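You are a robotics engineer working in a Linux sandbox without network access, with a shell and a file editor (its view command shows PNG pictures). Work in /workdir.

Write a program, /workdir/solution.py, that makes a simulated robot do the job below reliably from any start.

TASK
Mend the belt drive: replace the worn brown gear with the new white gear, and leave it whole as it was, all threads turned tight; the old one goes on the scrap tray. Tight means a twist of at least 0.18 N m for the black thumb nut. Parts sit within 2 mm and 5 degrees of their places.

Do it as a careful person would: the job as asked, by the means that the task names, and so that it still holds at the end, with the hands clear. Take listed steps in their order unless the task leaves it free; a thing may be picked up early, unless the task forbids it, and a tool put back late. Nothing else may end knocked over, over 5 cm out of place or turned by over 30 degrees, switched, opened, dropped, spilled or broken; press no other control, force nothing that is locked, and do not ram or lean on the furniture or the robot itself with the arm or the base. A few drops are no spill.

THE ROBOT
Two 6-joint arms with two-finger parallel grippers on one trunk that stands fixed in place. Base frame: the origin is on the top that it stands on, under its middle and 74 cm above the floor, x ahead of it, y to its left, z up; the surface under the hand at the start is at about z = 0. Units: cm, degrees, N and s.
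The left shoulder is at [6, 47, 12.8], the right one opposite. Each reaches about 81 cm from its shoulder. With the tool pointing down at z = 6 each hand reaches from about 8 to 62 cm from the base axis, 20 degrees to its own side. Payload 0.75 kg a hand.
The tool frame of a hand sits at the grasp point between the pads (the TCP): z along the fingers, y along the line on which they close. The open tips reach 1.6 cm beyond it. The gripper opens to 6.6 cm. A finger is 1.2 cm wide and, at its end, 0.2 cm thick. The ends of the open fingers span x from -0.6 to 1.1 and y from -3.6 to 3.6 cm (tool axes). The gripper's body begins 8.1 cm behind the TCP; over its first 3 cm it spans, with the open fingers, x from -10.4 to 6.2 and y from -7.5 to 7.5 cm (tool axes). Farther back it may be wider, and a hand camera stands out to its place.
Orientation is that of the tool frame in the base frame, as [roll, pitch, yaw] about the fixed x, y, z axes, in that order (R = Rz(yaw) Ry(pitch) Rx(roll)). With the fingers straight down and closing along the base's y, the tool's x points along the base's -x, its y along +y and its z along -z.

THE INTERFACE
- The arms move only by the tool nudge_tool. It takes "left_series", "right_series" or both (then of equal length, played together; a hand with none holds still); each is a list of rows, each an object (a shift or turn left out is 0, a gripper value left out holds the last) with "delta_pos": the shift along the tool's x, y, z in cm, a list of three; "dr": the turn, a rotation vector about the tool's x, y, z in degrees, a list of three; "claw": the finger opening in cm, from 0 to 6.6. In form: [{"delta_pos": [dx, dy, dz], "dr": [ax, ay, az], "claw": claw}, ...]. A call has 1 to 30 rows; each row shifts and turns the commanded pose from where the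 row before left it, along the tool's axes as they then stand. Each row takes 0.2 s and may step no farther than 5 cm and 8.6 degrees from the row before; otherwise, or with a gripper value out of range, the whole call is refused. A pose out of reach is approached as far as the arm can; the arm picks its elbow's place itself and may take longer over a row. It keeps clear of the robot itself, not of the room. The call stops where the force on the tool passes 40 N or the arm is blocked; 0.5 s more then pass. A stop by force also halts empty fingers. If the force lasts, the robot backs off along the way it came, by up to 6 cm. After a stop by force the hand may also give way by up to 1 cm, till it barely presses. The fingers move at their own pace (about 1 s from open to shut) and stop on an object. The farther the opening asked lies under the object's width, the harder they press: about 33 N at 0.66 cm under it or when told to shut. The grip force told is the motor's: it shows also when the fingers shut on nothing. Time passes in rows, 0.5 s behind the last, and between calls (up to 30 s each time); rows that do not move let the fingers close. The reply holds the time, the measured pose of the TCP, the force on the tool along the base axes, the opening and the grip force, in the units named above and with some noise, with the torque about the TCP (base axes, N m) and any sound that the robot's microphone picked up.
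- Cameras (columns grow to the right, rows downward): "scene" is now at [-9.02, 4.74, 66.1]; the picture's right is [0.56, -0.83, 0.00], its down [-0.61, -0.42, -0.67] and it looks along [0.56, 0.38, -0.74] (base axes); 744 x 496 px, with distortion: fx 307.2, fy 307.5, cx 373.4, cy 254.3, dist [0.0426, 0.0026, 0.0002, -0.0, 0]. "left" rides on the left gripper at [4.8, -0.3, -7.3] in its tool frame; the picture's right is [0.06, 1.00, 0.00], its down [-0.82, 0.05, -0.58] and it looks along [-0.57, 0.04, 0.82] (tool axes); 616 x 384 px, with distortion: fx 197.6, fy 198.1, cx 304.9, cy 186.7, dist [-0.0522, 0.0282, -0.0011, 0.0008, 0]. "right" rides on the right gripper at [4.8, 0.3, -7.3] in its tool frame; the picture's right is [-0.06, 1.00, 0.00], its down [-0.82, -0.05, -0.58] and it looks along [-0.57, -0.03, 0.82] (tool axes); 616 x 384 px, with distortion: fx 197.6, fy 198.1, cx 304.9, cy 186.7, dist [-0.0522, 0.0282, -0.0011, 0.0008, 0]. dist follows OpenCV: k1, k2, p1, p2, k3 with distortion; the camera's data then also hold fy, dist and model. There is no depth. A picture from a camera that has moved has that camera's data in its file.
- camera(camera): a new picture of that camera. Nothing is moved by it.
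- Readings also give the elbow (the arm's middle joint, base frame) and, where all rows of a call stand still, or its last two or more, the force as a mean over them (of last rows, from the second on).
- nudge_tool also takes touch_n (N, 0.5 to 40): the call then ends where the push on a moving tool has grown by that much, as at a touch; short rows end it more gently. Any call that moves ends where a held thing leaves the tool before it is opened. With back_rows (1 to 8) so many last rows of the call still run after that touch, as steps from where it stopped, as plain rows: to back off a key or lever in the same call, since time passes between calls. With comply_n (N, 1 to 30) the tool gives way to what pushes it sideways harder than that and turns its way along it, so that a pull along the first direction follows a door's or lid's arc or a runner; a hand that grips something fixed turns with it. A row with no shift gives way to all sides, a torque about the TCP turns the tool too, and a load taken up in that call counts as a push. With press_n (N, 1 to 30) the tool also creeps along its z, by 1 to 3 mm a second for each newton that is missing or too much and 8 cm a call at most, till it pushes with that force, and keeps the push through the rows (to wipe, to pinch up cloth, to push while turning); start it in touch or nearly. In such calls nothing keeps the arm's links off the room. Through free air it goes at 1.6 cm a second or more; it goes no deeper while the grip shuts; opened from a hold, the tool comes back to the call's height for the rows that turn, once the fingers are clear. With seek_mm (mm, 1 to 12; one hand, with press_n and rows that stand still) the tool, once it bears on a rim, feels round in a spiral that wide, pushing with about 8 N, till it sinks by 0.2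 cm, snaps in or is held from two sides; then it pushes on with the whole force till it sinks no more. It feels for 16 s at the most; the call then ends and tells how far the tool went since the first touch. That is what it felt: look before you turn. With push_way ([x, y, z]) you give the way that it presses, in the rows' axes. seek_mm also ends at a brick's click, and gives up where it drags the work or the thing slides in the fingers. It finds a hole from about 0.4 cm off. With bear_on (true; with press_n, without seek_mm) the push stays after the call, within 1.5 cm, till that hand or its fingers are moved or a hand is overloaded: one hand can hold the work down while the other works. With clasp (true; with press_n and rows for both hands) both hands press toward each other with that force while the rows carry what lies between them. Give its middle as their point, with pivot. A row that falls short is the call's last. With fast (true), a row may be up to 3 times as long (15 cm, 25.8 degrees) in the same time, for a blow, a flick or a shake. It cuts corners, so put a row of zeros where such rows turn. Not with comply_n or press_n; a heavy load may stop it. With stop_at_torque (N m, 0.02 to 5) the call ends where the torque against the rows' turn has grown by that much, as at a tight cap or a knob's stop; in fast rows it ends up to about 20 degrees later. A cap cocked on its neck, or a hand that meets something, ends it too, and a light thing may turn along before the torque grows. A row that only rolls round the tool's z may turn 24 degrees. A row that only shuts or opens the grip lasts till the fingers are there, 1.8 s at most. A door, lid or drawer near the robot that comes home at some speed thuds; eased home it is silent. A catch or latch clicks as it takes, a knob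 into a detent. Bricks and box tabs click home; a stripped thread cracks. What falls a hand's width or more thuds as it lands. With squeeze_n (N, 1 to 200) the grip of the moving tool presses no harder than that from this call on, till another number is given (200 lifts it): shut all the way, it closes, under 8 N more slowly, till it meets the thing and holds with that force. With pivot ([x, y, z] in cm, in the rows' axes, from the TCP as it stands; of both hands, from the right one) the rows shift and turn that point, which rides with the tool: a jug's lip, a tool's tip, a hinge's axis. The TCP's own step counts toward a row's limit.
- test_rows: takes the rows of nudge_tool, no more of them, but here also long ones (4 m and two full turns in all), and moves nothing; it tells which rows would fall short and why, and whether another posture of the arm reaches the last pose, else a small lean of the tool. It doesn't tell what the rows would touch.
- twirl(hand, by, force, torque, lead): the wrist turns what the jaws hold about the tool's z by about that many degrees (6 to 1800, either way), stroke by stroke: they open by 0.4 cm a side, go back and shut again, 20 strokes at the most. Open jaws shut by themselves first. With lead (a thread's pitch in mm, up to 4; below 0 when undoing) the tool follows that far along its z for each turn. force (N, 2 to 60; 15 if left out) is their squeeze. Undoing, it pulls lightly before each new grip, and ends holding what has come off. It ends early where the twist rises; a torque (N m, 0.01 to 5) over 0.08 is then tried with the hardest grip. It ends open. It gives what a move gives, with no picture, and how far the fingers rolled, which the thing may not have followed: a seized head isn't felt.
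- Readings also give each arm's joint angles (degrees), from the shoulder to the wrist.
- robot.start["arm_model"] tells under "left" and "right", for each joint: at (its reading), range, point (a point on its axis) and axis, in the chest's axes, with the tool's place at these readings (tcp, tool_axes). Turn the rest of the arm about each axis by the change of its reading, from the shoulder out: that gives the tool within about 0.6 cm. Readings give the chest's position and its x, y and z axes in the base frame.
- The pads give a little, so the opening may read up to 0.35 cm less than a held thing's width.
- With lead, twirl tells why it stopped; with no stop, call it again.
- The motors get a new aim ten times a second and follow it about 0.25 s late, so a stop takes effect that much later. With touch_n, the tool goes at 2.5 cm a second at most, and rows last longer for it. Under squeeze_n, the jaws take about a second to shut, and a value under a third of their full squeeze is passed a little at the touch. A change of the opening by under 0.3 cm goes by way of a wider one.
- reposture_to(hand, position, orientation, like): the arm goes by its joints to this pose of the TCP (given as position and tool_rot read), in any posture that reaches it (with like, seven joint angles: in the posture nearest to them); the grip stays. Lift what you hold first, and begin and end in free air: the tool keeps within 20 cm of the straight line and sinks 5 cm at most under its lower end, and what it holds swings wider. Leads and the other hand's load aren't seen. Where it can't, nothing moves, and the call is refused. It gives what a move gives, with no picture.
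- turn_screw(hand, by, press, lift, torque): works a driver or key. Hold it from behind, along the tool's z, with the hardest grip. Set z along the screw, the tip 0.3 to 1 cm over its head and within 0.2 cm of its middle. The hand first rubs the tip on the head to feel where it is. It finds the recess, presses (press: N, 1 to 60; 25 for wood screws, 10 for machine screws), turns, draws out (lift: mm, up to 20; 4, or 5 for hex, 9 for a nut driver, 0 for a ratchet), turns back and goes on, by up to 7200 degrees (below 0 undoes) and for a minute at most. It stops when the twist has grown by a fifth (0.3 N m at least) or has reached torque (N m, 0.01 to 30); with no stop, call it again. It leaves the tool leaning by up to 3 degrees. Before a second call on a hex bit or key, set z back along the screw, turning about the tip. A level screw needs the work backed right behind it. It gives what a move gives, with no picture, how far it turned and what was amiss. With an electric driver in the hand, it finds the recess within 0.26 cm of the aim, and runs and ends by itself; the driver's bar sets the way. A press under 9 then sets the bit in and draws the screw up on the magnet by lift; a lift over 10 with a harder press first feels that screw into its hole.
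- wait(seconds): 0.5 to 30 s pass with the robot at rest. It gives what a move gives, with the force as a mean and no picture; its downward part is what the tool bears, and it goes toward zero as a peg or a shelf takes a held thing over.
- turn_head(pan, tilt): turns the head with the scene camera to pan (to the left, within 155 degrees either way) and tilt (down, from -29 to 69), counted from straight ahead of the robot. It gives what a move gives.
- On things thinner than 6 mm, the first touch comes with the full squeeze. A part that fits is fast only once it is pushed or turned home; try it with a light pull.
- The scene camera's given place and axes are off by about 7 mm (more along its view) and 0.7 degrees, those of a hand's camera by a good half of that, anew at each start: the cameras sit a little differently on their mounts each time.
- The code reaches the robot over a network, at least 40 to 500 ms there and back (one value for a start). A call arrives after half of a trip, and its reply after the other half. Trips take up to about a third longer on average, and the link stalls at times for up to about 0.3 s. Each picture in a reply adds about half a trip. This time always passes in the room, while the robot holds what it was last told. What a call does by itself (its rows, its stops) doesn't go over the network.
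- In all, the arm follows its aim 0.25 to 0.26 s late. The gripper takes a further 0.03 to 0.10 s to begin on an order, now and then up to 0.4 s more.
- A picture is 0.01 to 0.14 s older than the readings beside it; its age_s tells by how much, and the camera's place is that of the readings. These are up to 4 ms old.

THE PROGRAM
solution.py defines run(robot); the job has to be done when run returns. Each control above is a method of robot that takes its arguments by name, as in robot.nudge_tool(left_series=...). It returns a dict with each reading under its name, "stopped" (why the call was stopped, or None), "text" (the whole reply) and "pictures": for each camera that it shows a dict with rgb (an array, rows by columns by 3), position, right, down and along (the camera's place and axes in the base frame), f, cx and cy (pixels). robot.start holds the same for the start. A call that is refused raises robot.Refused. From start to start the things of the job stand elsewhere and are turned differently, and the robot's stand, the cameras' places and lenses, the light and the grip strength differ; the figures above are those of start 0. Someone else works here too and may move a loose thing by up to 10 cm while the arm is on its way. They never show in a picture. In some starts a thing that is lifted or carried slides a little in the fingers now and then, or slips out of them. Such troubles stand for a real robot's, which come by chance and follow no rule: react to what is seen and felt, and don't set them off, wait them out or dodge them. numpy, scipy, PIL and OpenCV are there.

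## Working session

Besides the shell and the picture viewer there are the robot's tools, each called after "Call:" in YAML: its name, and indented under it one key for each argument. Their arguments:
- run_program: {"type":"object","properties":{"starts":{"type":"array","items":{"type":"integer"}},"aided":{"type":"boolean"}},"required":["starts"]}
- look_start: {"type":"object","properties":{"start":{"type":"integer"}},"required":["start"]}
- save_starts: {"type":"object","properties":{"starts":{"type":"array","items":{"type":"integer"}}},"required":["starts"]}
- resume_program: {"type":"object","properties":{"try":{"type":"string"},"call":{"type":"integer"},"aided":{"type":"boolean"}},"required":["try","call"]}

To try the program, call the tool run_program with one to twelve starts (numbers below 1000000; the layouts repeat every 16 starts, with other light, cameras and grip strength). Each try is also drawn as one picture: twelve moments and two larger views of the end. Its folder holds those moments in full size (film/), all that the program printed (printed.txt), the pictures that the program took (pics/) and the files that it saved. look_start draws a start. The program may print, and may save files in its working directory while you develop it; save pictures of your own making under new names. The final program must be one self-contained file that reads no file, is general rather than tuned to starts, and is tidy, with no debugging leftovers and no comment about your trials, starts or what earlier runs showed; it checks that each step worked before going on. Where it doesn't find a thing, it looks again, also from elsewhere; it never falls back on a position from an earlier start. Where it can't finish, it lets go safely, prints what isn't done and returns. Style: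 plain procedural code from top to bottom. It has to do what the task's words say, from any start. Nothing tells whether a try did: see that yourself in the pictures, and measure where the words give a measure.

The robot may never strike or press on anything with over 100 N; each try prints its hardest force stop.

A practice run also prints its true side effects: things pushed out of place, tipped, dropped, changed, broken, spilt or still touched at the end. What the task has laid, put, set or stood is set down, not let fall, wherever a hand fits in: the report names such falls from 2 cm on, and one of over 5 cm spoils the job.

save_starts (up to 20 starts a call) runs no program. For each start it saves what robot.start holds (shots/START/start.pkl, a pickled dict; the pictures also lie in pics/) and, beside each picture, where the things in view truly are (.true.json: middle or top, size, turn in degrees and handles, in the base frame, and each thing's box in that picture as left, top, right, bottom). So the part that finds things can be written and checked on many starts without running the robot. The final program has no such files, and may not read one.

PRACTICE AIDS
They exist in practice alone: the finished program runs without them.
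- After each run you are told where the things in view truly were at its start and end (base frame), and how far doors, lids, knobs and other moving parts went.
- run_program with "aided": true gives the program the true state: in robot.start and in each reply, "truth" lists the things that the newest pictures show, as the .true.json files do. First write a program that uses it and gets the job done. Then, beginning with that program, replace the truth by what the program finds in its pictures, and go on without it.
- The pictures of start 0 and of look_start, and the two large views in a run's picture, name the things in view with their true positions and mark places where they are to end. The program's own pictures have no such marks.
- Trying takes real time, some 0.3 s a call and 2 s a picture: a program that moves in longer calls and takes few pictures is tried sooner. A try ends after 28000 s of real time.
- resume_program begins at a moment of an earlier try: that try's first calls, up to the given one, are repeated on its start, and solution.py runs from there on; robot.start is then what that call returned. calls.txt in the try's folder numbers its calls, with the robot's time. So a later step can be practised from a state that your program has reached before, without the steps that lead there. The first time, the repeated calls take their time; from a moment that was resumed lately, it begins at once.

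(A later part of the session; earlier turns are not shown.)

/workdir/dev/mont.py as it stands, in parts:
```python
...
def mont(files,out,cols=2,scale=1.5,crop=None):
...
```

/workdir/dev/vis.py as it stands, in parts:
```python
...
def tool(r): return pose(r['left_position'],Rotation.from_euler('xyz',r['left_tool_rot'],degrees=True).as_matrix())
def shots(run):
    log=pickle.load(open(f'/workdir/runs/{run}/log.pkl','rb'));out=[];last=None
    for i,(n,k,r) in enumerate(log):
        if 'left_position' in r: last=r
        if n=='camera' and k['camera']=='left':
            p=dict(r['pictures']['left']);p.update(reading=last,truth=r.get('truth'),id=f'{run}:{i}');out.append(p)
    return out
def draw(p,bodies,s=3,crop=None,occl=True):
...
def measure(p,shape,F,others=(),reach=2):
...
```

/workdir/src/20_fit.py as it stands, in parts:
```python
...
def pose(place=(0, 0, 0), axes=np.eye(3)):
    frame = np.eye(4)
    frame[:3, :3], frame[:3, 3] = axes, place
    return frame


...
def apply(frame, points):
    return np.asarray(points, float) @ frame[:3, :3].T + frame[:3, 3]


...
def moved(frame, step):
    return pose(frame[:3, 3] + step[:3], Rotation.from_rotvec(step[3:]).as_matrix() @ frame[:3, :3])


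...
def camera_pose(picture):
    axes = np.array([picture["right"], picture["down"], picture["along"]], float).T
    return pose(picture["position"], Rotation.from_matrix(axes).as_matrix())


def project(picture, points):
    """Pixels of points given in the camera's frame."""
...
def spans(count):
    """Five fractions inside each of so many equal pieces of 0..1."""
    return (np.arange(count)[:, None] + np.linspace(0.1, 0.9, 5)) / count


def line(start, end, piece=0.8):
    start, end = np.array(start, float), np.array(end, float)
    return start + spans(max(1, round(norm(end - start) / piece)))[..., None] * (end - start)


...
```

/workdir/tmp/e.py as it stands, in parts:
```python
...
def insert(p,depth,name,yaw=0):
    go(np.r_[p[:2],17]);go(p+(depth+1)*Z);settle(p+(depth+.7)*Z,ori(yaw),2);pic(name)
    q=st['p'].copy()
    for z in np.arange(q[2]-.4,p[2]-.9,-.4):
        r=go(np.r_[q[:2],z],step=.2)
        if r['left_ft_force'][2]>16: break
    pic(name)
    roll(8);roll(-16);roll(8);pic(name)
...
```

```bash
cd /workdir && cat dev/vis.py dev/exp_lib.py dev/kin.py dev/common.py dev/mont.py
```

```text
import sys,glob,pickle,json
from scipy.optimize import least_squares
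for f in ['00_head','20_fit']: exec(open(f'/workdir/src/{f}.py').read())
np.set_printoptions(precision=3,suppress=True,linewidth=170)
from mont import mont
def tool(r): return pose(r['left_position'],Rotation.from_euler('xyz',r['left_tool_rot'],degrees=True).as_matrix())
def shots(run):
    log=pickle.load(open(f'/workdir/runs/{run}/log.pkl','rb'));out=[];last=None
    for i,(n,k,r) in enumerate(log):
        if 'left_position' in r: last=r
        if n=='camera' and k['camera']=='left':
            p=dict(r['pictures']['left']);p.update(reading=last,truth=r.get('truth'),id=f'{run}:{i}');out.append(p)
    return out
def draw(p,bodies,s=3,crop=None,occl=True):
    im=cv2.resize(np.ascontiguousarray(p['rgb'][...,::-1]).astype(np.uint8),None,fx=s,fy=s,interpolation=cv2.INTER_CUBIC)
    for k,(shape,F) in enumerate(bodies):
        P=apply(F,outline(shape,inv(F)[:3,3]));u=project(p,P)
        ok=(in_view(p,u)&~hidden(P,bodies)).all(1) if occl else np.ones(len(u),bool)
        for x,y in ((u[ok][:,::2].reshape(-1,2)+.5)*s-.5):
            if abs(x)<5000 and abs(y)<5000: cv2.circle(im,(int(x*16),int(y*16)),10,[(0,0,255),(0,255,0),(255,0,255),(0,255,255),(255,255,0),(0,128,255),(0,255,0)][k%7],-1,cv2.LINE_AA,4)
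    if crop: im=im[int(crop[1]*s):int(crop[3]*s),int(crop[0]*s):int(crop[2]*s)].copy()
    cv2.putText(im,str(p.get('id','')),(3,14),0,0.5,(0,255,255),1)
    return im
def measure(p,shape,F,others=(),reach=2):
    "indices of seen pieces, their measured edge pixels, normals, weights"
    pc=outline(shape,inv(F)[:3,3]);P=apply(F,pc);u=project(p,P)
    ok=(in_view(p,u)&(P[...,2]>1)&~hidden(P,[(shape,F),*others])).all(1)
    if ok.sum()<1: return None
    u=u[ok];n=np.gradient(u,axis=1)[...,::-1]*(1,-1);n/=norm(n,axis=-1,keepdims=True)+1e-9
    o,w=edge_candidates(p,u,n,reach);b=np.argmax(w*np.exp(-.5*(o/reach)**2),1);a=np.arange(len(o))
    return np.where(ok)[0],u+o[a,b][:,None,None]*n,n,w[a,b]
import numpy as np, pickle
from scipy.spatial.transform import Rotation as Rot
np.set_printoptions(precision=2,suppress=True,linewidth=160)
LOG=[]
class Wrap:
    def __init__(s,r): s.r=r; s.start=r.start; s.Refused=r.Refused; LOG.append(('start',{},r.start)); s.last=r.start
    def __getattr__(s,n):
        def f(**k):
            o=getattr(s.r,n)(**k); LOG.append((n,k,o))
            if 'left_position' in o: s.last=o
            return o
        return f
def pose(r, h='left'):
    return np.array(r[h+'_position'],float), Rot.from_euler('xyz', r[h+'_tool_rot'], degrees=True).as_matrix()
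DOWN=np.diag([-1.,1.,-1.])
def ori(yaw=0,pitch=0):
    return Rot.from_euler('z',yaw,degrees=True).as_matrix()@Rot.from_euler('y',pitch,degrees=True).as_matrix()@DOWN
st={}
STD=('time','left_','right_','chest','head pan','left joints','truth')
def show(tag,r):
    extra=[l for l in r['text'].split('\n') if not l.startswith(STD)]
    say(len(LOG)-1,tag,r['time'],r['left_position'],r['left_tool_rot'],'F',r['left_ft_force'],r['left_ft_torque'],'w',r['left_gripper_width'],r['left_finger_force'],extra)
def sync():
    st['p'],st['R']=pose(st['robot'].last)
def go(p1,R1=None,claw=None,step=3.,**kw):
    robot=st['robot']
    p0,R0=st['p'],st['R']
    if R1 is None: R1=R0
    p1=np.array(p1,float)
    rv=Rot.from_matrix(R0.T@R1).as_rotvec()
    n=int(max(1,np.ceil(np.linalg.norm(p1-p0)/step),np.ceil(np.degrees(np.linalg.norm(rv))/7)))
    rows=[];R=R0
    for i in range(n):
        row={'delta_pos':(R.T@(p1-p0)/n).tolist(),'dr':np.degrees(rv/n).tolist()}
        if claw is not None: row['claw']=claw
        rows.append(row);R=R@Rot.from_rotvec(rv/n).as_matrix()
    for i in range(0,n,30):
        r=robot.nudge_tool(left_series=rows[i:i+30],**kw)
    st['p'],st['R']=p1,R1
    show(f'go {p1}',r)
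    if r['stopped']: sync()
    return r
def fine(p,R,n=4):
    for i in range(n):
        pm,Rm=pose(st['robot'].last)
        go(st['p']+np.array(p)-pm,R@Rm.T@st['R'])
def claw(w,**kw):
    r=st['robot'].nudge_tool(left_series=[{'claw':w}],**kw);show('claw',r);return r
def pic(*names):
    r=st['robot'].camera(camera='left')
    for t in r.get('truth',[]):
        if any(n in t['name'] for n in names): say('   truth',t['name'],t['centre'],t['yaw'],t['tilt'])
    return r
def run(robot):
    robot=st['robot']=Wrap(robot)
    if 'left_position' not in robot.start: robot.wait(seconds=0.5)
    sync()
    try: main(robot)
    finally: pickle.dump(LOG,open('log.pkl','wb'))
def dither(shift=(0,0,0),R1=None,amp=1.0,n=10):
    robot=st['robot']
    p0,R0=st['p'],st['R']
    if R1 is None: R1=R0
    p1=p0+shift
    rad=p1-[6,47,0];rad[2]=0;rad/=np.linalg.norm(rad);tan=np.cross([0,0,1],rad)
    way=[]
    for k in range(n):
        a=amp*(1-k/n*0.8)*(-1)**k
        way.append((p1+a*(0.4*rad+0.2*tan+np.array([0,0,0.55])),Rot.from_rotvec(np.radians(-a*1.2*tan+a*0.4*rad)).as_matrix()@R1))
    way.append((p1,R1))
    rows=[]
    for p,R in way:
        rows.append({'delta_pos':(R0.T@(p-p0)).tolist(),'dr':np.degrees(Rot.from_matrix(R0.T@R).as_rotvec()).tolist()});p0,R0=p,R
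    r=robot.nudge_tool(left_series=rows);st['p'],st['R']=p1,R1
    show(f'dither {p1}',r);return r
def settle(p,R,n=2):
    dither()
    for i in range(n):
        sync()
        dither(np.array(p)-st['p'],R)
    sync()
def T(name):
    return [np.array(t.get('centre',t.get('top'))) for t in st['robot'].start['truth'] if name in t['name']]
def say(*a):
    with open('say.txt','a') as f: print(*a,file=f)
Z=np.array([0,0,1.])
def roll(deg,step=23.9,**kw):
    n=int(np.ceil(abs(deg)/step))
    r=st['robot'].nudge_tool(left_series=[{'dr':[0,0,deg/n]}]*n,**kw);show('roll',r)
    st['R']=st['R']@Rot.from_euler('z',deg,degrees=True).as_matrix()
    return r
from common import *
JJ=[0,1,3,4,5,6]
def mat(p,R):
    T=np.eye(4);T[:3,:3]=R;T[:3,3]=p;return T
def tool(r): return mat(r['left_position'],Rot.from_euler('xyz',r['left_tool_rot'],degrees=True).as_matrix())
def fk(m,q):
    T=np.eye(4);T[2,3]=12.8;ax=[];pt=[]
    for j,a in zip(JJ,q):
        u=np.array(m['axis'][j]);u=u/np.linalg.norm(u);p=np.array(m['point'][j])
        ax.append(T[:3,:3]@u);pt.append(T[:3,:3]@p+T[:3,3])
        R=Rot.from_rotvec(u*np.radians(a-m['at'][j])).as_matrix()
        T=T@mat(p-R@p,R)
    T=T@mat(m['tcp'],Rot.from_matrix(np.array(m['tool_axes']).T).as_matrix())
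    ax=np.array(ax);J=np.r_[np.cross(ax,T[:3,3]-pt).T,ax.T]
    return T,J
def twist(A,B): return np.r_[B[:3,3]-A[:3,3],Rot.from_matrix(B[:3,:3]@A[:3,:3].T).as_rotvec()]
def q_of(r): return np.array(r['left_joint angles'])[JJ]
import numpy as np, cv2, pickle, json
from scipy.spatial.transform import Rotation as Rot
from scipy.optimize import least_squares
from scipy.ndimage import map_coordinates
np.set_printoptions(precision=3,suppress=True,linewidth=160)
def campose(p): return np.array(p['position'],float), np.array([p['right'],p['down'],p['along']],float).T
def proj(p,X,c=None,R=None):
    if c is None: c,R=campose(p)
    Y=(np.asarray(X,float)-c)@R
    x,y=Y[...,0]/Y[...,2],Y[...,1]/Y[...,2]
    k1,k2,p1,p2,k3=p['dist'];r2=x*x+y*y
    g=1+k1*r2+k2*r2*r2+k3*r2**3
    return np.stack([p['f']*(x*g+2*p1*x*y+p2*(r2+2*x*x))+p['cx'],p['fy']*(y*g+p1*(r2+2*y*y)+2*p2*x*y)+p['cy']],-1)
def ray(p,uv):
    K=np.array([[p['f'],0,p['cx']],[0,p['fy'],p['cy']],[0,0,1]])
    uv=np.asarray(uv,float)
    n=cv2.undistortPointsIter(uv.reshape(-1,1,2),K,np.array(p['dist'],float),None,None,(3,30,1e-9)).reshape(uv.shape)
    return np.concatenate([n,np.ones(n.shape[:-1]+(1,))],-1)
def loadpic(f):
    p=json.load(open(f.replace('.png','.json')));p['rgb']=cv2.imread(f)[...,::-1].copy();return p
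import sys,cv2,numpy as np
def mont(files,out,cols=2,scale=1.5,crop=None):
    ims=[]
    for f in files:
        im=cv2.imread(f) if isinstance(f,str) else f
        if crop: im=im[crop[1]:crop[3],crop[0]:crop[2]]
        im=cv2.resize(im,None,fx=scale,fy=scale,interpolation=cv2.INTER_CUBIC)
        if isinstance(f,str): cv2.putText(im,f.split('/')[-1],(3,14),0,0.5,(0,255,255),1)
        ims.append(im)
    h=max(i.shape[0] for i in ims);w=max(i.shape[1] for i in ims)
    rows=(len(ims)+cols-1)//cols
    W=np.zeros((rows*h,cols*w,3),np.uint8)
    for k,im in enumerate(ims):
        W[(k//cols)*h:(k//cols)*h+im.shape[0],(k%cols)*w:(k%cols)*w+im.shape[1]]=im
    cv2.imwrite(out,W)
if __name__=='__main__':
    out,cols,scale,crop=sys.argv[1:5]
    mont(sys.argv[5:],out,int(cols),float(scale),None if crop=='-' else [int(x) for x in crop.split(',')])
```

```bash
cd /workdir/dev && python3 -c "
from vis import *
for run in ['003_start0','004_start0','004_start1','004_start3','004_start6','005_start0','006_start0']:
    S=shots(run)
    print(run,len(S))
    for p in S:
        r=p['reading'];print('  ',p['id'].split(':')[1],r['left_position'],r['left_tool_rot'],r['left_gripper_width'],end=';')
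    print()
S=shots('004_start0')
mont([np.ascontiguousarray(p['rgb'][...,::-1]) for p in S[:16]],'../tmp/a.png',4,0.8)
"
```

```text
003_start0 15
   3 [24.13, 29.97, 22.15] [179.7, 0.5, -179.9] 6.59;   5 [24.14, 29.96, 22.13] [179.8, 0.5, -179.9] 4.99;   7 [24.14, 29.95, 22.11] [179.8, 0.5, -179.8] 3.52;   9 [24.14, 29.92, 22.09] [179.8, 0.5, -179.8] 1.99;   11 [24.14, 29.91, 22.06] [179.8, 0.5, -179.8] 0.99;   13 [24.13, 29.91, 22.05] [179.8, 0.5, -179.8] 0.0;   80 [29.64, 35.79, 14.18] [-179.7, 0.3, -179.8] 4.48;   86 [29.42, 35.85, 11.14] [179.4, -0.2, 179.9] 4.48;   88 [29.44, 35.85, 11.16] [179.4, -0.2, -179.9] 2.5;   90 [30.08, 35.82, 11.5] [179.1, 0.4, 177.4] 6.6;   92 [29.68, 35.83, 11.51] [179.3, 0.8, 176.2] 5.76;   94 [29.6, 35.83, 11.6] [179.3, 1.5, 173.9] 6.56;   96 [29.6, 35.78, 11.44] [-178.8, -0.3, -59.3] 6.53;   98 [29.5, 35.95, 11.05] [-178.8, -0.4, -53.8] 6.6;   100 [29.32, 36.17, 11.15] [-179.0, 0.0, -50.6] 6.55;
004_start0 42
   7 [29.5, 35.87, 11.34] [-180.0, 0.0, -179.9] 4.02;   54 [29.49, 35.94, 12.3] [179.8, 0.6, -60.0] 2.38;   56 [29.42, 35.88, 15.37] [179.6, 0.7, -60.0] 2.38;   58 [29.46, 35.83, 15.57] [179.6, -0.6, -179.5] 2.38;   67 [19.74, 34.22, 4.66] [-180.0, -0.3, 179.7] 4.0;   71 [29.48, 35.64, 13.15] [-179.7, 0.4, 179.8] 4.0;   80 [29.51, 18.24, 11.29] [180.0, 0.0, 179.9] 4.0;   127 [29.52, 18.25, 11.95] [179.6, 0.6, -80.0] 2.38;   129 [29.44, 18.37, 14.7] [179.4, 0.9, -80.0] 2.38;   131 [29.36, 18.36, 14.98] [179.2, -0.9, -179.6] 2.38;   140 [19.86, 28.25, 4.64] [179.4, -0.1, -179.9] 3.99;   146 [29.48, 25.72, 14.59] [179.9, -0.2, 179.7] 3.48;   150 [29.44, 25.66, 11.69] [180.0, 0.0, 179.8] 3.48;   152 [29.42, 25.63, 11.68] [-179.9, 0.0, 179.7] 1.84;   154 [29.35, 25.7, 12.39] [179.5, -0.8, 179.7] 1.84;   156 [29.37, 25.68, 13.87] [179.4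, -1.0, 179.7] 1.84;   158 [29.37, 25.72, 15.96] [179.4, -1.0, 179.6] 1.84;   167 [29.77, 54.91, 5.59] [-179.8, -0.6, 179.9] 3.48;   173 [29.4, 23.61, 11.89] [179.8, -0.4, 179.9] 3.48;   177 [29.48, 23.51, 9.04] [-179.9, -0.1, -179.8] 3.48;   179 [29.48, 23.49, 9.03] [-179.8, -0.2, -179.9] 2.09;   181 [29.45, 23.47, 9.86] [179.8, -0.6, -179.9] 2.09;   183 [29.46, 23.49, 11.29] [179.8, -0.5, -179.9] 2.09;   185 [29.41, 23.58, 13.29] [179.4, -0.8, -179.9] 2.09;   194 [18.92, 20.14, 4.98] [179.2, -0.4, 179.9] 3.5;   200 [29.47, 27.82, 11.09] [179.7, -0.1, -179.9] 4.48;   204 [29.51, 27.65, 8.31] [-179.9, 0.0, -179.9] 4.48;   206 [29.5, 27.64, 8.3] [180.0, 0.0, 180.0] 3.05;   208 [29.45, 27.71, 9.07] [179.6, -0.3, -180.0] 3.05;   210 [29.5, 27.76, 10.46] [179.6, -0.6, 179.8] 3.05;   212 [29.32, 27.98, 12.45] [179.3, -1.0, 179.9] 3.05;   221 [31.4, 0.18, 4.8] [178.6, -0.8, 179.9] 4.52;   225 [29.57, 26.84, 16.65] [-179.9, -0.3, 179.6] 6.58;   227 [29.57, 26.84, 13.23] [-179.0, 0.3, 179.6] 6.58;   229 [29.7, 35.48, 12.79] [-179.2, -0.1, 179.7] 6.58;   231 [29.21, 18.3, 12.94] [-179.3, -0.1, 179.6] 6.58;   233 [29.65, 26.64, 14.67] [-179.7, 0.4, 89.7] 6.58;   235 [29.56, 26.81, 14.72] [-179.5, -0.4, 179.4] 6.58;   237 [29.54, 26.86, 14.69] [179.6, -0.3, -90.5] 6.58;   239 [24.56, 27.0, 14.86] [-179.5, 29.8, -179.6] 6.58;   241 [23.63, 30.73, 11.18] [-177.5, 54.7, -178.2] 6.58;   243 [23.5, 23.11, 11.0] [-179.2, 55.1, -179.8] 6.58;
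004_start1 9
   3 [36.6, 30.27, 23.71] [179.6, -0.5, -179.9] 6.6;   5 [36.62, 30.26, 23.73] [179.6, -0.5, -179.9] 3.96;   7 [36.65, 30.24, 23.74] [179.7, -0.4, 180.0] 2.03;   9 [36.64, 30.23, 23.77] [179.7, -0.4, 180.0] 0.0;   15 [39.47, 26.98, 15.82] [180.0, -0.1, -180.0] 6.62;   20 [39.45, 35.77, 14.9] [179.9, -0.1, -180.0] 6.62;   25 [39.4, 18.18, 15.11] [180.0, 0.0, -179.9] 6.62;   30 [39.45, 27.08, 17.01] [-179.8, 0.0, 90.0] 6.62;   35 [39.38, 26.98, 17.0] [179.9, -0.1, -89.9] 6.62;
004_start3 9
   3 [36.38, 20.07, 23.89] [179.5, -0.2, -180.0] 6.58;   5 [36.43, 20.02, 23.9] [179.6, 0.0, 179.9] 4.02;   7 [36.46, 20.04, 23.9] [179.7, -0.1, 180.0] 2.0;   9 [36.47, 20.03, 23.92] [179.6, 0.0, -180.0] 0.01;   15 [39.38, 17.0, 15.77] [-180.0, -0.3, -179.9] 6.55;   20 [39.45, 25.65, 14.84] [179.9, -0.1, 180.0] 6.55;   25 [39.51, 8.22, 15.09] [-179.7, 0.2, 180.0] 6.55;   30 [39.44, 17.08, 16.91] [-179.8, -0.3, 89.8] 6.55;   35 [39.58, 17.07, 17.13] [-179.8, -0.1, -90.1] 6.55;
004_start6 9
   3 [21.59, 24.88, 24.09] [179.7, 0.6, 179.9] 6.6;   5 [21.59, 24.87, 24.06] [179.7, 0.6, 179.9] 3.97;   7 [21.59, 24.9, 24.05] [179.7, 0.6, 179.9] 2.0;   9 [21.58, 24.9, 24.03] [179.6, 0.5, 179.9] 0.0;   15 [24.58, 22.11, 15.87] [179.8, -0.2, -179.9] 6.58;   20 [24.41, 30.82, 14.94] [-179.9, 0.0, 179.8] 6.58;   25 [24.61, 13.2, 15.01] [-180.0, 0.0, 179.9] 6.58;   30 [24.49, 22.05, 16.98] [-179.9, 0.1, 89.9] 6.58;   35 [24.42, 21.96, 17.09] [-179.9, -0.1, -89.9] 6.58;
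005_start0 8
   4 [20.19, 33.79, 6.07] [-179.7, 0.1, 179.9] 6.59;   6 [20.1, 33.71, 4.03] [-180.0, 0.1, 90.2] 6.59;   8 [20.12, 34.71, 4.37] [-179.8, 17.7, 90.1] 6.59;   13 [19.2, 18.46, 2.61] [163.6, -0.1, 179.5] 6.4;   15 [20.85, 18.17, 2.44] [167.5, -6.5, 146.8] 6.51;   17 [19.5, 18.86, 3.51] [165.0, 27.9, 140.0] 6.58;   22 [22.02, 38.2, 13.62] [166.7, -0.8, 167.3] 6.58;   24 [19.74, 40.54, 10.89] [167.1, 18.7, 143.2] 6.58;
006_start0 34
   5 [42.59, 30.59, 6.58] [-179.1, 0.4, 179.8] 4.51;   7 [42.38, 34.41, 5.56] [-179.5, -0.8, 179.6] 4.51;   9 [40.01, 27.83, 5.99] [-179.2, 0.0, 179.6] 4.51;   15 [37.6, 30.6, 5.73] [-179.9, -0.1, 179.9] 4.51;   19 [37.64, 30.73, 2.91] [180.0, 0.2, 180.0] 4.51;   21 [37.6, 30.76, 2.91] [179.9, 0.1, 180.0] 3.0;   23 [37.39, 30.9, 6.97] [179.3, -1.3, -180.0] 3.0;   30 [29.48, 27.76, 12.7] [-179.9, 0.0, -180.0] 3.0;   44 [29.64, 27.7, 8.33] [-179.6, 0.4, 179.1] 3.0;   48 [29.69, 27.65, 8.27] [-179.8, 0.6, -179.5] 3.02;   51 [29.18, 28.0, 10.95] [179.3, -1.0, 179.7] 4.53;   57 [19.08, 20.1, 5.6] [179.7, 0.1, -179.8] 3.5;   61 [19.07, 19.96, 2.67] [179.8, -0.1, 180.0] 3.5;   63 [19.11, 19.93, 2.67] [179.9, 0.0, -179.9] 2.07;   65 [18.97, 20.16, 6.96] [179.1, -0.5, -179.8] 2.07;   72 [29.46, 23.54, 12.47] [179.9, -0.2, 179.9] 2.07;   83 [29.57, 23.4, 9.05] [-179.8, 0.0, 179.9] 2.07;   87 [29.56, 23.4, 8.94] [-179.9, 0.2, -179.6] 2.07;   90 [29.22, 23.74, 12.0] [179.4, -0.7, 179.9] 3.49;   96 [30.54, 55.08, 5.94] [179.7, 0.0, -179.5] 3.49;   100 [30.54, 55.13, 3.02] [179.9, 0.0, -179.8] 3.49;   102 [30.53, 55.05, 3.01] [-179.9, 0.1, -179.9] 1.87;   104 [30.08, 54.88, 7.25] [-179.5, -0.9, -179.8] 1.87;   111 [29.51, 25.72, 13.95] [179.7, -0.2, 179.1] 1.87;   119 [29.68, 25.53, 11.75] [-179.7, 0.2, 179.1] 1.87;   123 [29.69, 25.53, 11.67] [-179.5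, 0.4, -178.6] 1.87;   126 [29.44, 25.71, 14.53] [179.2, -0.7, 179.6] 3.47;   132 [19.97, 33.9, 5.1] [-179.9, 0.0, -180.0] 3.96;   136 [20.07, 33.89, 2.0] [-179.9, -0.3, -179.9] 3.96;   138 [20.1, 33.96, 1.98] [179.8, -0.1, -179.7] 2.4;   140 [19.63, 34.29, 6.5] [179.3, -0.5, -179.8] 2.4;   147 [29.48, 35.73, 13.09] [-179.8, 0.1, 179.8] 2.38;   152 [29.73, 35.66, 12.42] [-179.2, 1.2, 179.9] 2.38;   156 [29.91, 35.61, 12.41] [-179.0, 1.7, -179.4] 2.38;
```

View /workdir/tmp/a.png

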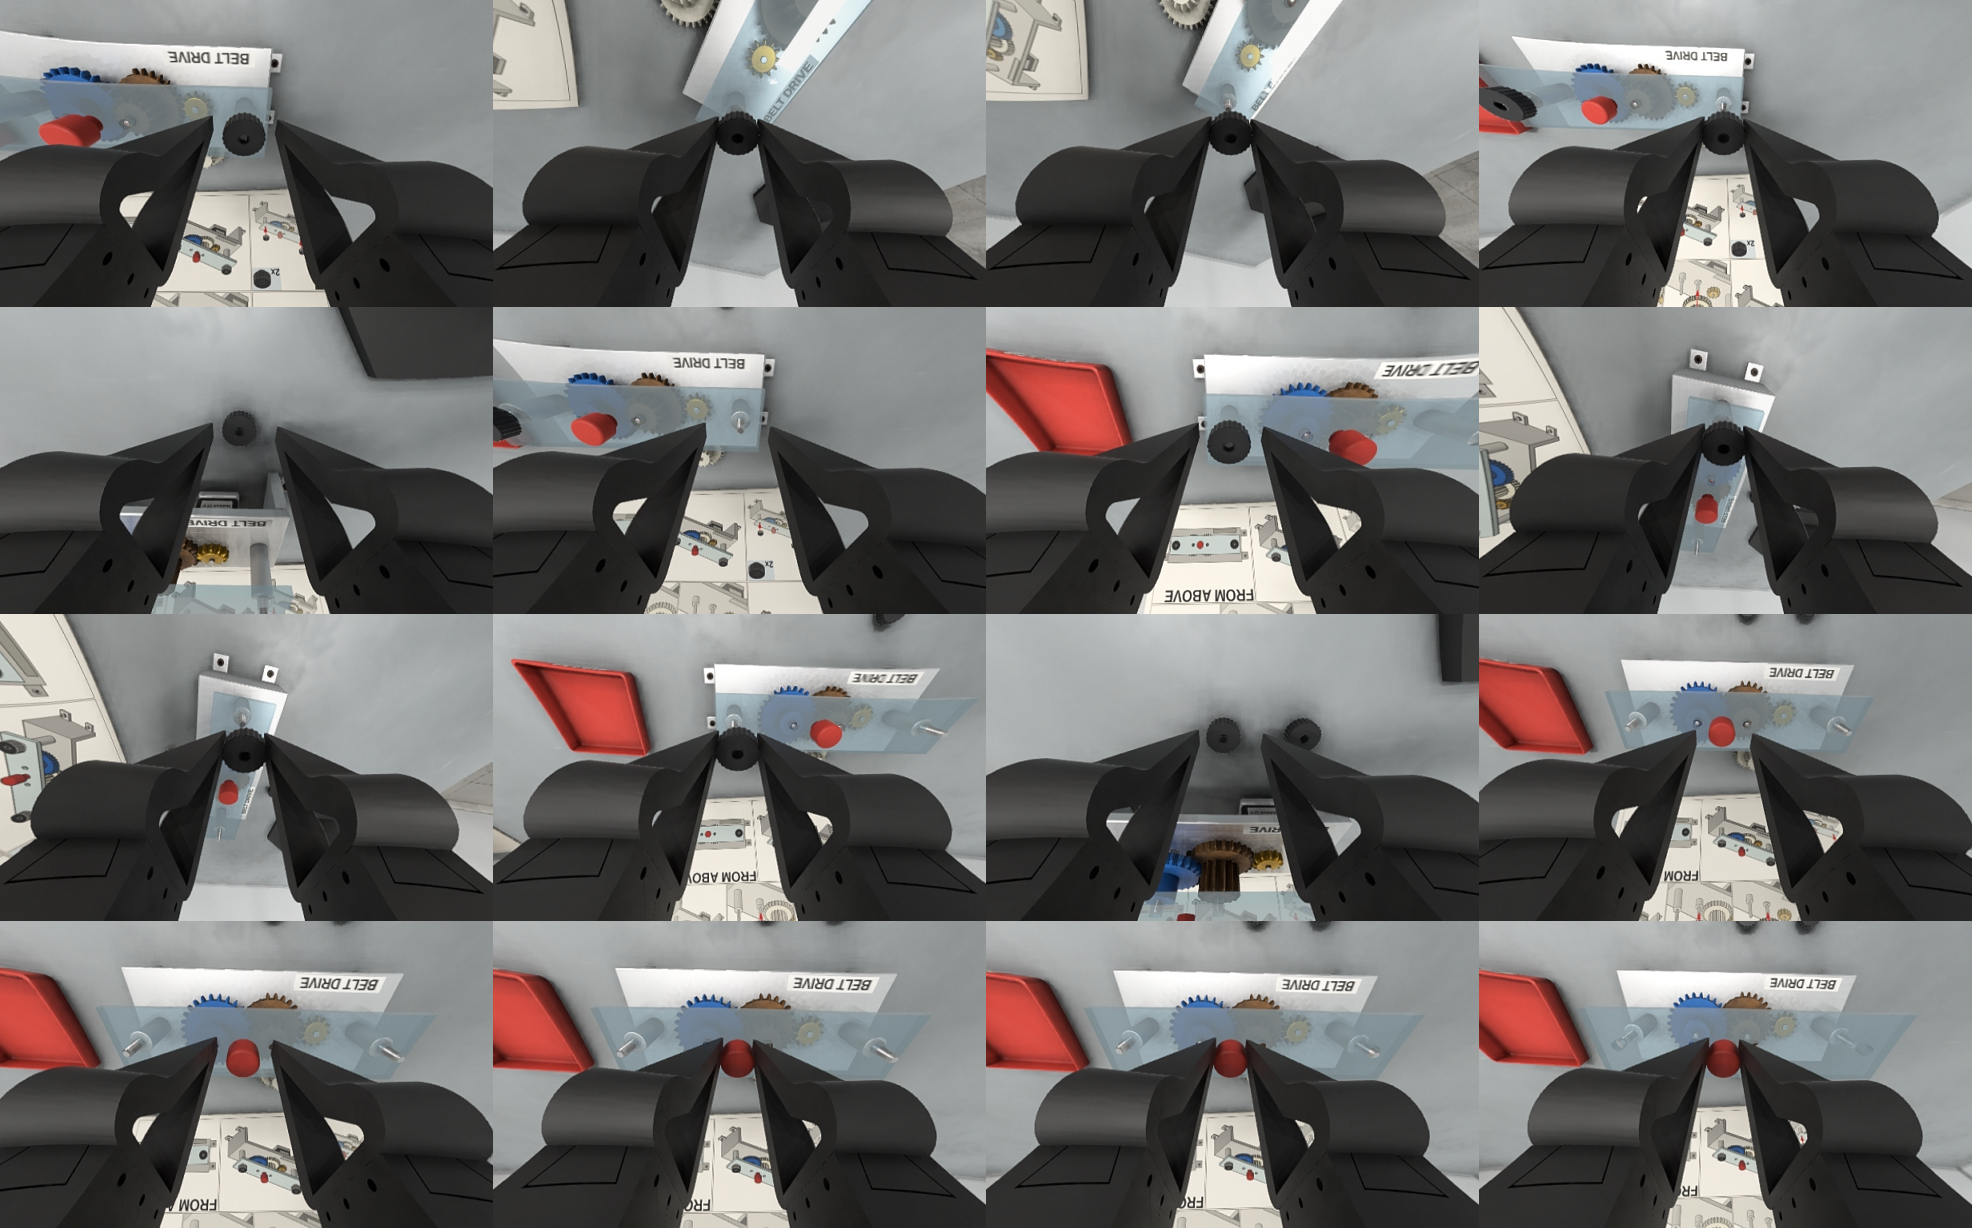

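View /workdir/start0/pics/000_scene.png

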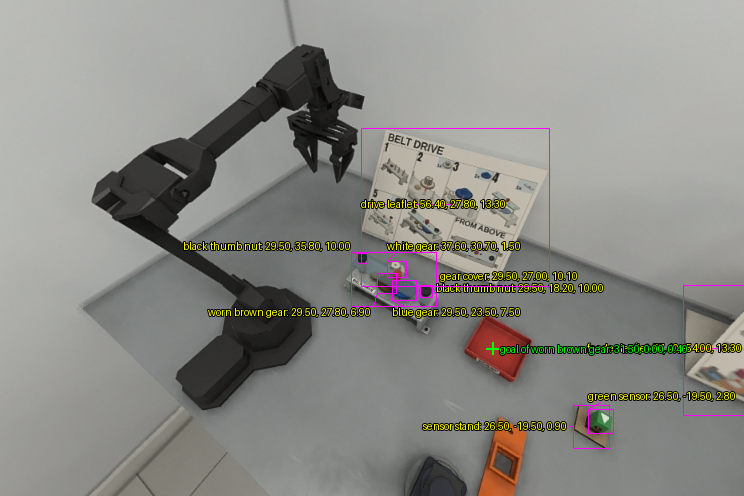

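```bash
cd /workdir/dev && cat > ../tmp/f1.py <<'EOF'
import sys; sys.path.insert(0,'/workdir/dev')
from vis import *
S=shots('003_start0')
ims=[]
for p in (S[0],S[2]):
    im=np.clip(255*(p['rgb'][...,::-1]/255.)**0.6,0,255).astype(np.uint8)
    im=cv2.resize(im[120:384,0:616],None,fx=3,fy=3,interpolation=cv2.INTER_CUBIC)
    for x in range(0,616,50): cv2.putText(im,str(x),(x*3,12),0,.4,(0,0,255),1);cv2.line(im,(x*3,0),(x*3,20),(0,0,255))
    for y in range(150,384,50): cv2.putText(im,str(y),(0,(y-120)*3),0,.4,(0,0,255),1);cv2.line(im,(0,(y-120)*3),(30,(y-120)*3),(0,0,255))
    ims.append(im)
cv2.imwrite('/workdir/tmp/a.png',np.vstack(ims))
print(inv(tool(S[0]['reading']))@camera_pose(S[0]))
EOF
python3 ../tmp/f1.py
```

```text
[[ 0.059 -0.817 -0.574  4.817]
 [ 0.998  0.05   0.033 -0.323]
 [ 0.002 -0.575  0.818 -7.344]
 [ 0.     0.     0.     1.   ]]
```

View /workdir/tmp/a.png

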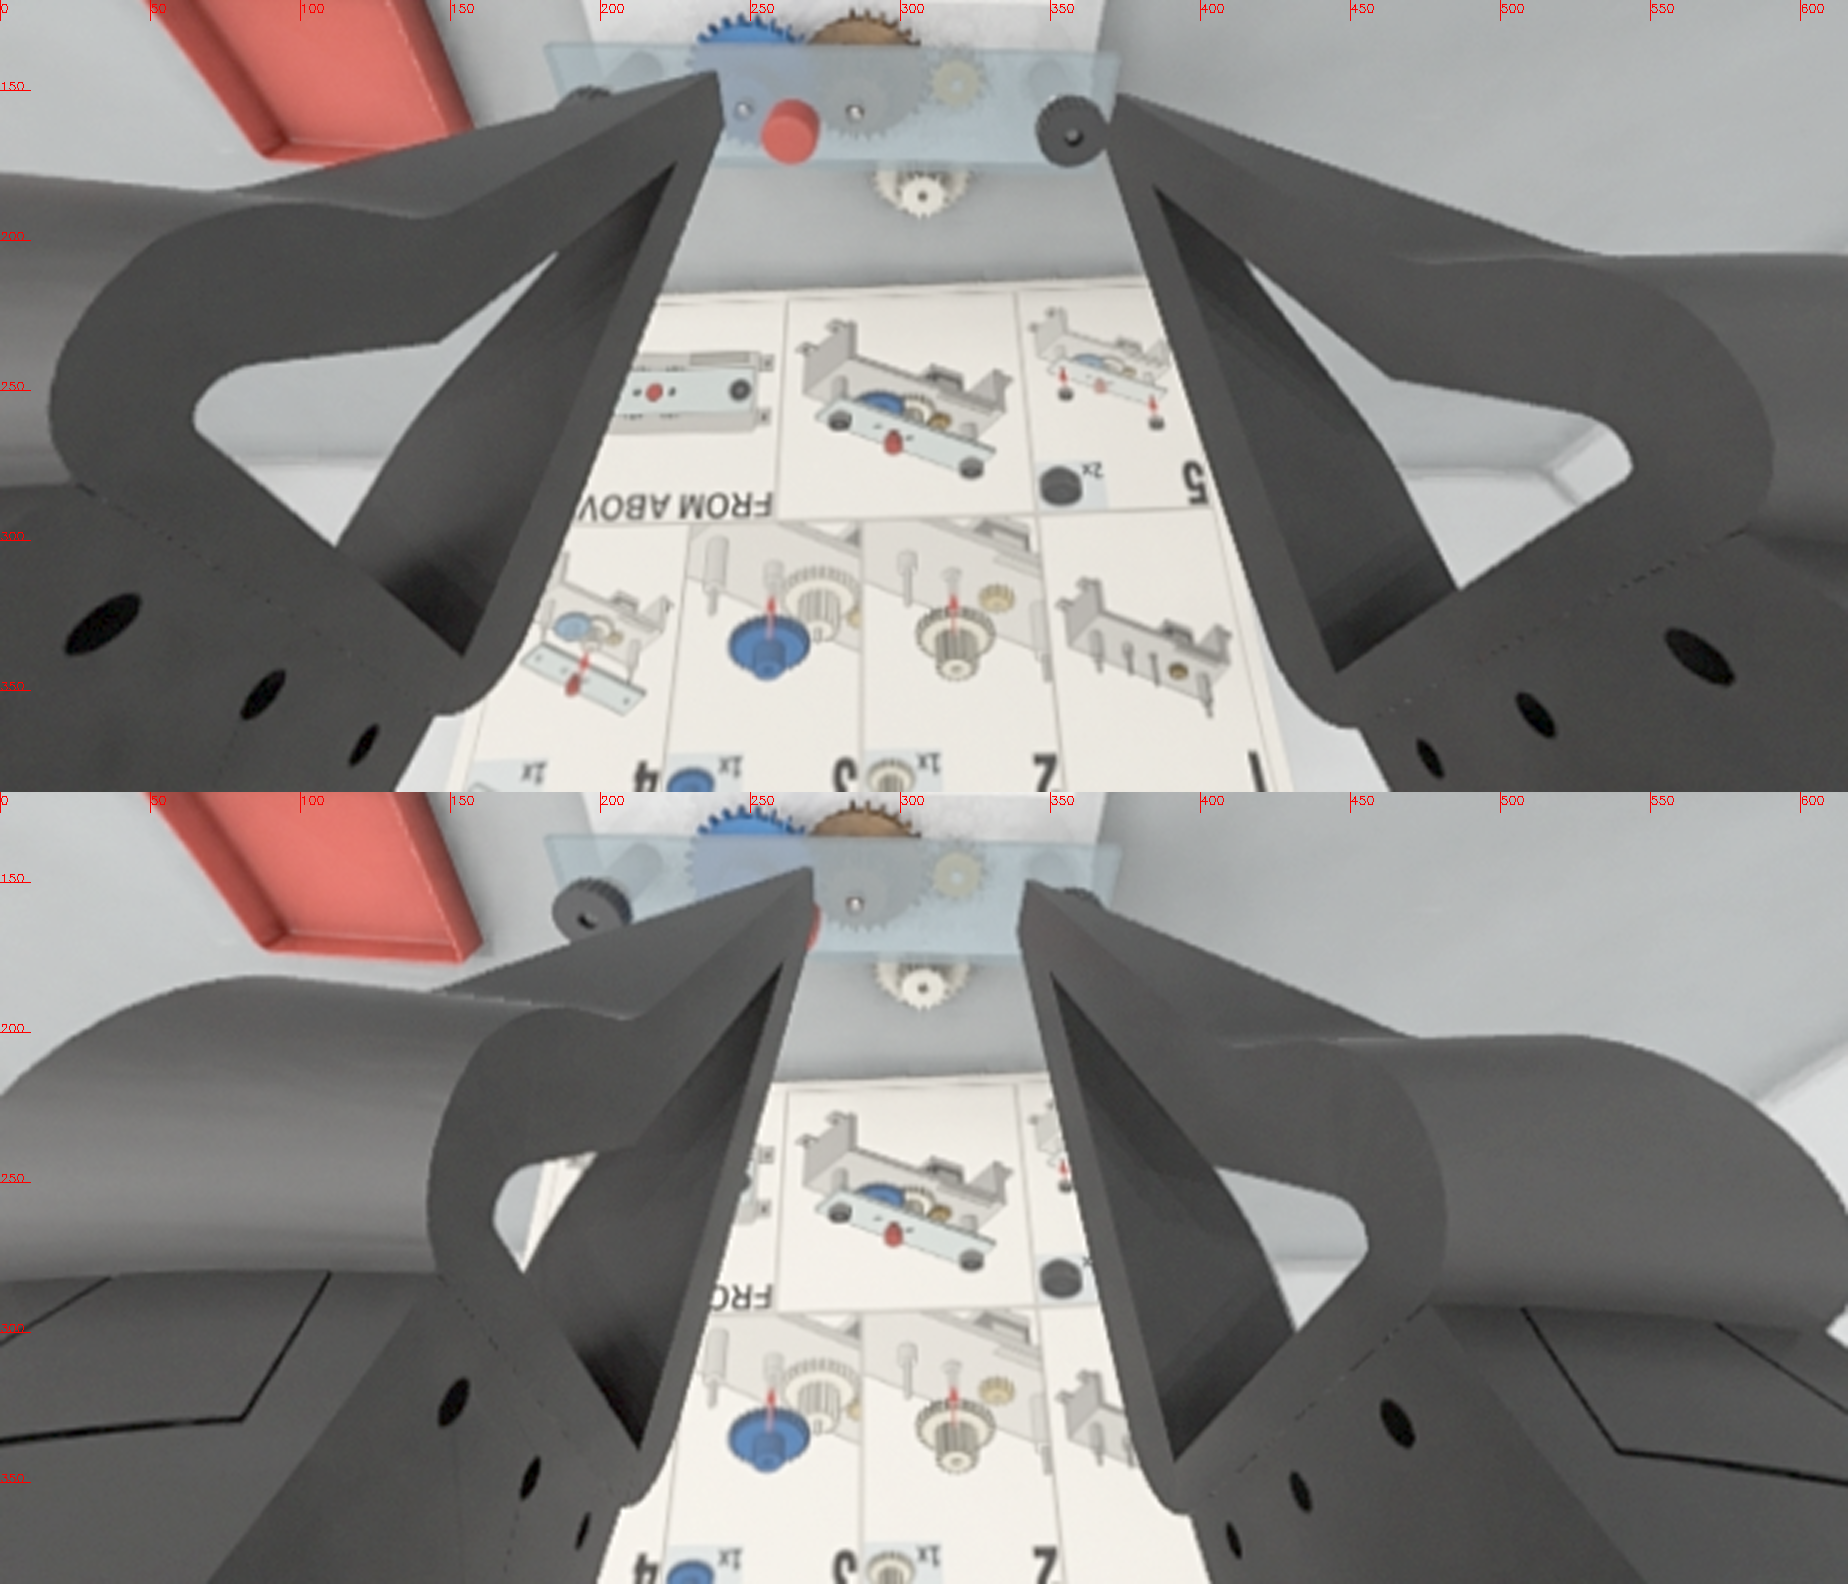

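```bash
cd /workdir/dev && cat > fingerba.py <<'EOF'
from vis import *
from common import ray
from scipy.sparse import lil_matrix
S=shots('003_start0');p=S[0]
M=inv(tool(p['reading']))@camera_pose(p)
R_=np.array([(1119,94),(1109,135),(1585,253),(1280,670),(1392,379),(1575,410),(1622,485),(1462,588),(1640,255),(1830,254),(1358,730),(1390,790)],float)
L_=np.array([(716,71),(724,120),(240,188),(515,655),(440,343),(250,365),(200,437),(333,545),(200,190),(10,175),(434,716),(400,782)],float)
def px(a): return np.c_[(a[:,0]+.5)/3-.5,(a[:,1]+.5)/3-.5+120]
P=[]
for a,b in zip(px(R_),px(L_)):
    f=lambda X: np.r_[project(p,apply(inv(M),X+[0,3.3,0]))-a,project(p,apply(inv(M),(X+[0,3.3,0])*[1,-1,1]))-b]
    s=least_squares(f,[1,0,-2.]);P.append(s.x);print(s.x,s.fun)
P=np.array(P)
LINES=[(0,2),(0,1),(1,3),(4,5),(6,7),(8,9),(10,11)]
NP=[12,2,14,4,4,4,1]
def shape(P,w):
    e=np.concatenate([P[a]+(.03+.94*spans(n))[...,None]*(P[b]-P[a]) for (a,b),n in zip(LINES,NP)])+[0,w/2,0]
    return dict(edges=[e,e*[1,-1,1]])
groups=[]
for run,idx in [('003_start0',range(4)),('004_start1',[0,1,2,4,7,8]),('004_start3',[0,1,2,4,7,8]),('004_start6',[0,1,2,4,7,8])]:
    S=shots(run);g=[S[i] for i in idx]
    for q in g: q['w']=q['reading']['left_gripper_width']
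    Ms=[inv(tool(q['reading']))@camera_pose(q) for q in S]
    groups.append((run,g,moved(Ms[0],np.mean([gap(Ms[0],m) for m in Ms],0))))
for s in range(16):
    st=pickle.load(open(f'../shots/{s}/start.pkl','rb'))
    for h in ('left','right'):
        if h=='left' and s in (0,1,3,6): continue
        q=dict(st['pictures'][h]);q['w']=st[h+'_gripper_width'];q['id']=f'{s}{h}'
        T=pose(st[h+'_position'],Rotation.from_euler('xyz',st[h+'_tool_rot'],degrees=True).as_matrix())
        groups.append((q['id'],[q],inv(T)@camera_pose(q)))
def ba(P,groups,F,iters=3):
    P0=P.copy()
    for it in range(iters):
        obs=[]
        for k,(n,g,M) in enumerate(groups):
            for q in g:
                m=measure(q,shape(P,q['w']),F[k],reach=3 if it==0 else 2)
                obs.append((k,q,m))
        def res(x):
            Q=P+x[:36].reshape(12,3);out=[(Q-P0).ravel()/.3]
            G=[inv(moved(inv(F[k]),x[36+6*k:42+6*k])) for k in range(len(groups))]
            for k,(n,g,M) in enumerate(groups): out.append(gap(M,inv(G[k]))/np.r_[[.3]*3,[.006]*3])
            for k,q,(i,u,n,w) in obs:
                r=((project(q,apply(G[k],np.concatenate(shape(Q,q['w'])['edges'])[i]))-u)*n).sum(-1).mean(-1)/.25
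                out.append(w*r/(1+r*r/4)**.35)
            return np.concatenate(out)
        s=least_squares(res,np.zeros(36+6*len(groups)),max_nfev=8)
        P=P+s.x[:36].reshape(12,3);F=[inv(moved(inv(F[k]),s.x[36+6*k:42+6*k])) for k in range(len(groups))]
        print('cost',s.cost,len(s.fun))
    return P,F
F=[inv(groups[0][2])]
P,F=ba(P,groups[:1],F)
print(P)
def fits(groups):
    F=[]
    for n,g,M in groups:
        f,a,c=fit(g[0],shape(P,g[0]['w']),inv(M),np.array([.25,.25,.25,.5,.5,.5]),pivot=M[:3,3]);F.append(f)
        d=gap(M,inv(f));print(n,round(a,2),d[:3],np.degrees(d[3:]))
    return F
P,F=ba(P,groups[:4],fits(groups[:4]))
print(P)
F=fits(groups)
pickle.dump((P,groups,F),open('../tmp/fba.pkl','wb'))
mont([draw(g[0],[(shape(P,g[0]['w']),f)],s=1) for (n,g,M),f in list(zip(groups,F))[:12]],'../tmp/a.png',3,1)
EOF
time python3 fingerba.py
```

```text
[0.274 0.504 3.009] [ 0.005 -0.079 -0.004  0.077]
[-0.115  0.115  1.949] [-0.054  0.946  0.047 -0.927]
[ 2.031  2.062 -3.655] [-0.004  0.08   0.004 -0.074]
[-2.597  0.703 -5.172] [-0.021  0.668  0.01  -0.639]
[ 0.985  0.65  -4.186] [-0.018  0.527  0.024 -0.501]
[ 1.517  1.202 -4.846] [-0.075  1.329  0.029 -1.241]
[ 1.47   1.039 -5.332] [-0.042  0.561 -0.001 -0.522]
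[-0.891  1.803 -4.952] [ 0.088 -1.622 -0.002  1.523]
[ 2.583  1.265 -4.403] [-0.042  0.854  0.038 -0.792]
[ 3.049  1.176 -4.95 ] [-0.089  1.77   0.077 -1.614]
[-1.99   0.837 -5.769] [-0.053  0.916 -0.017 -0.868]
[-1.767  0.699 -6.178] [-0.125  1.518 -0.077 -1.431]
cost 139.16539447144032 369
cost 95.79965735440534 358
cost 107.27814653706628 354
[[ 0.757  0.054  2.158]
 [-0.184 -0.006  1.836]
 [ 1.866  2.527 -3.493]
 [-2.695  0.694 -5.109]
 [ 1.064  0.642 -4.153]
 [ 1.674  0.723 -4.812]
 [ 1.322  0.702 -5.324]
 [-0.977  1.586 -4.861]
 [ 2.489  1.998 -4.106]
 [ 3.015  1.495 -4.839]
 [-1.99   0.837 -5.769]
 [-1.767  0.699 -6.178]]
003_start0 0.83 [-0.031 -0.035  0.166] [-0.241  0.005 -0.027]
004_start1 0.79 [-0.272  0.19   0.783] [-0.728  0.121 -0.314]
004_start3 0.77 [0.302 0.295 0.387] [0.138 0.079 0.053]
004_start6 0.83 [ 0.154 -0.253  0.295] [-0.165  0.094  0.018]
cost 641.0971899993708 1744
cost 545.8645112686837 1703
cost 552.8156475891583 1729
[[ 0.741  0.049  1.96 ]
 [-0.231 -0.006  1.794]
 [ 1.801  2.524 -3.555]
 [-2.674  0.672 -4.879]
 [ 1.303  0.682 -4.578]
 [ 1.612  0.674 -4.819]
 [ 1.364  0.724 -5.374]
 [-1.075  0.721 -5.357]
 [ 2.531  2.071 -4.297]
 [ 3.034  1.721 -4.952]
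 [-1.993  0.824 -5.765]
 [-1.77   0.686 -6.174]]
003_start0 0.84 [-0.096 -0.046  0.104] [-0.293  0.02  -0.073]
004_start1 0.56 [-0.23   0.054  0.328] [-0.592  0.275 -0.681]
004_start3 0.81 [0.267 0.283 0.325] [ 0.095 -0.155  0.011]
004_start6 0.87 [ 0.099 -0.268  0.236] [-0.249  0.017 -0.026]
0right 0.86 [0.064 0.189 0.326] [-0.01   0.264  0.286]
1right 0.82 [-0.396  0.371  0.353] [-0.159 -0.48  -0.043]
2left 0.83 [-0.108  0.339  0.139] [ 0.112  0.038 -0.116]
2right 0.5 [-0.223  0.378  0.094] [-0.623  0.117 -1.428]
3right 0.82 [-0.265  0.055  0.177] [-0.085  0.143  0.318]
4left 0.81 [-0.094 -0.359 -0.395] [-0.175 -0.226 -0.43 ]
4right 0.77 [-0.158  0.233 -0.256] [ 0.357 -0.243  0.137]
5left 0.51 [-0.715 -0.336  0.198] [-0.088  0.109 -0.47 ]
5right 0.85 [0.018 0.081 0.25 ] [0.198 0.42  0.069]
6right 0.79 [ 0.003  0.619 -0.373] [0.091 0.323 0.028]
7left 0.48 [-0.487 -0.103 -0.247] [-0.244  0.167  0.604]
7right 0.84 [-0.308 -0.379  0.595] [ 0.433 -0.167 -0.316]
8left 0.4 [-0.563 -0.305  0.002] [ 0.772 -0.246  0.149]
8right 0.82 [ 0.354 -0.035 -0.2  ] [ 0.287 -0.021 -0.131]
9left 0.86 [-0.25  -0.102  0.14 ] [-0.495  0.049 -0.176]
9right 0.8 [-0.302  0.275  0.307] [ 0.033  0.118 -0.048]
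10left 0.84 [0.107 0.114 0.202] [-0.106  0.173 -0.115]
10right 0.82 [ 0.057 -0.33   0.107] [0.127 0.032 0.307]
11left 0.82 [ 0.476  0.577 -0.359] [-0.251  0.56  -0.109]
11right 0.78 [ 0.15   0.168 -0.167] [ 0.456 -0.315 -0.256]
12left 0.78 [-0.303 -0.122  0.437] [-0.149 -0.405 -0.259]
12right 0.8 [ 0.648  0.065 -0.314] [0.226 0.135 0.184]
13left 0.83 [ 0.895  0.152 -0.836] [-0.375  0.16   0.017]
13right 0.8 [-0.315 -0.286  0.866] [-0.101  0.014 -0.251]
14left 0.84 [0.227 0.152 0.344] [-0.529  0.257  0.075]
14right 0.54 [ 0.142 -0.457  0.276] [-0.105 -0.094 -0.024]
15left 0.78 [ 0.375  0.261 -0.025] [-0.167  0.163 -0.683]
15right 0.82 [ 0.085  0.545 -0.196] [ 0.044 -0.012  0.142]
real	0m6.940s
user	0m9.613s
sys	0m0.156s
```

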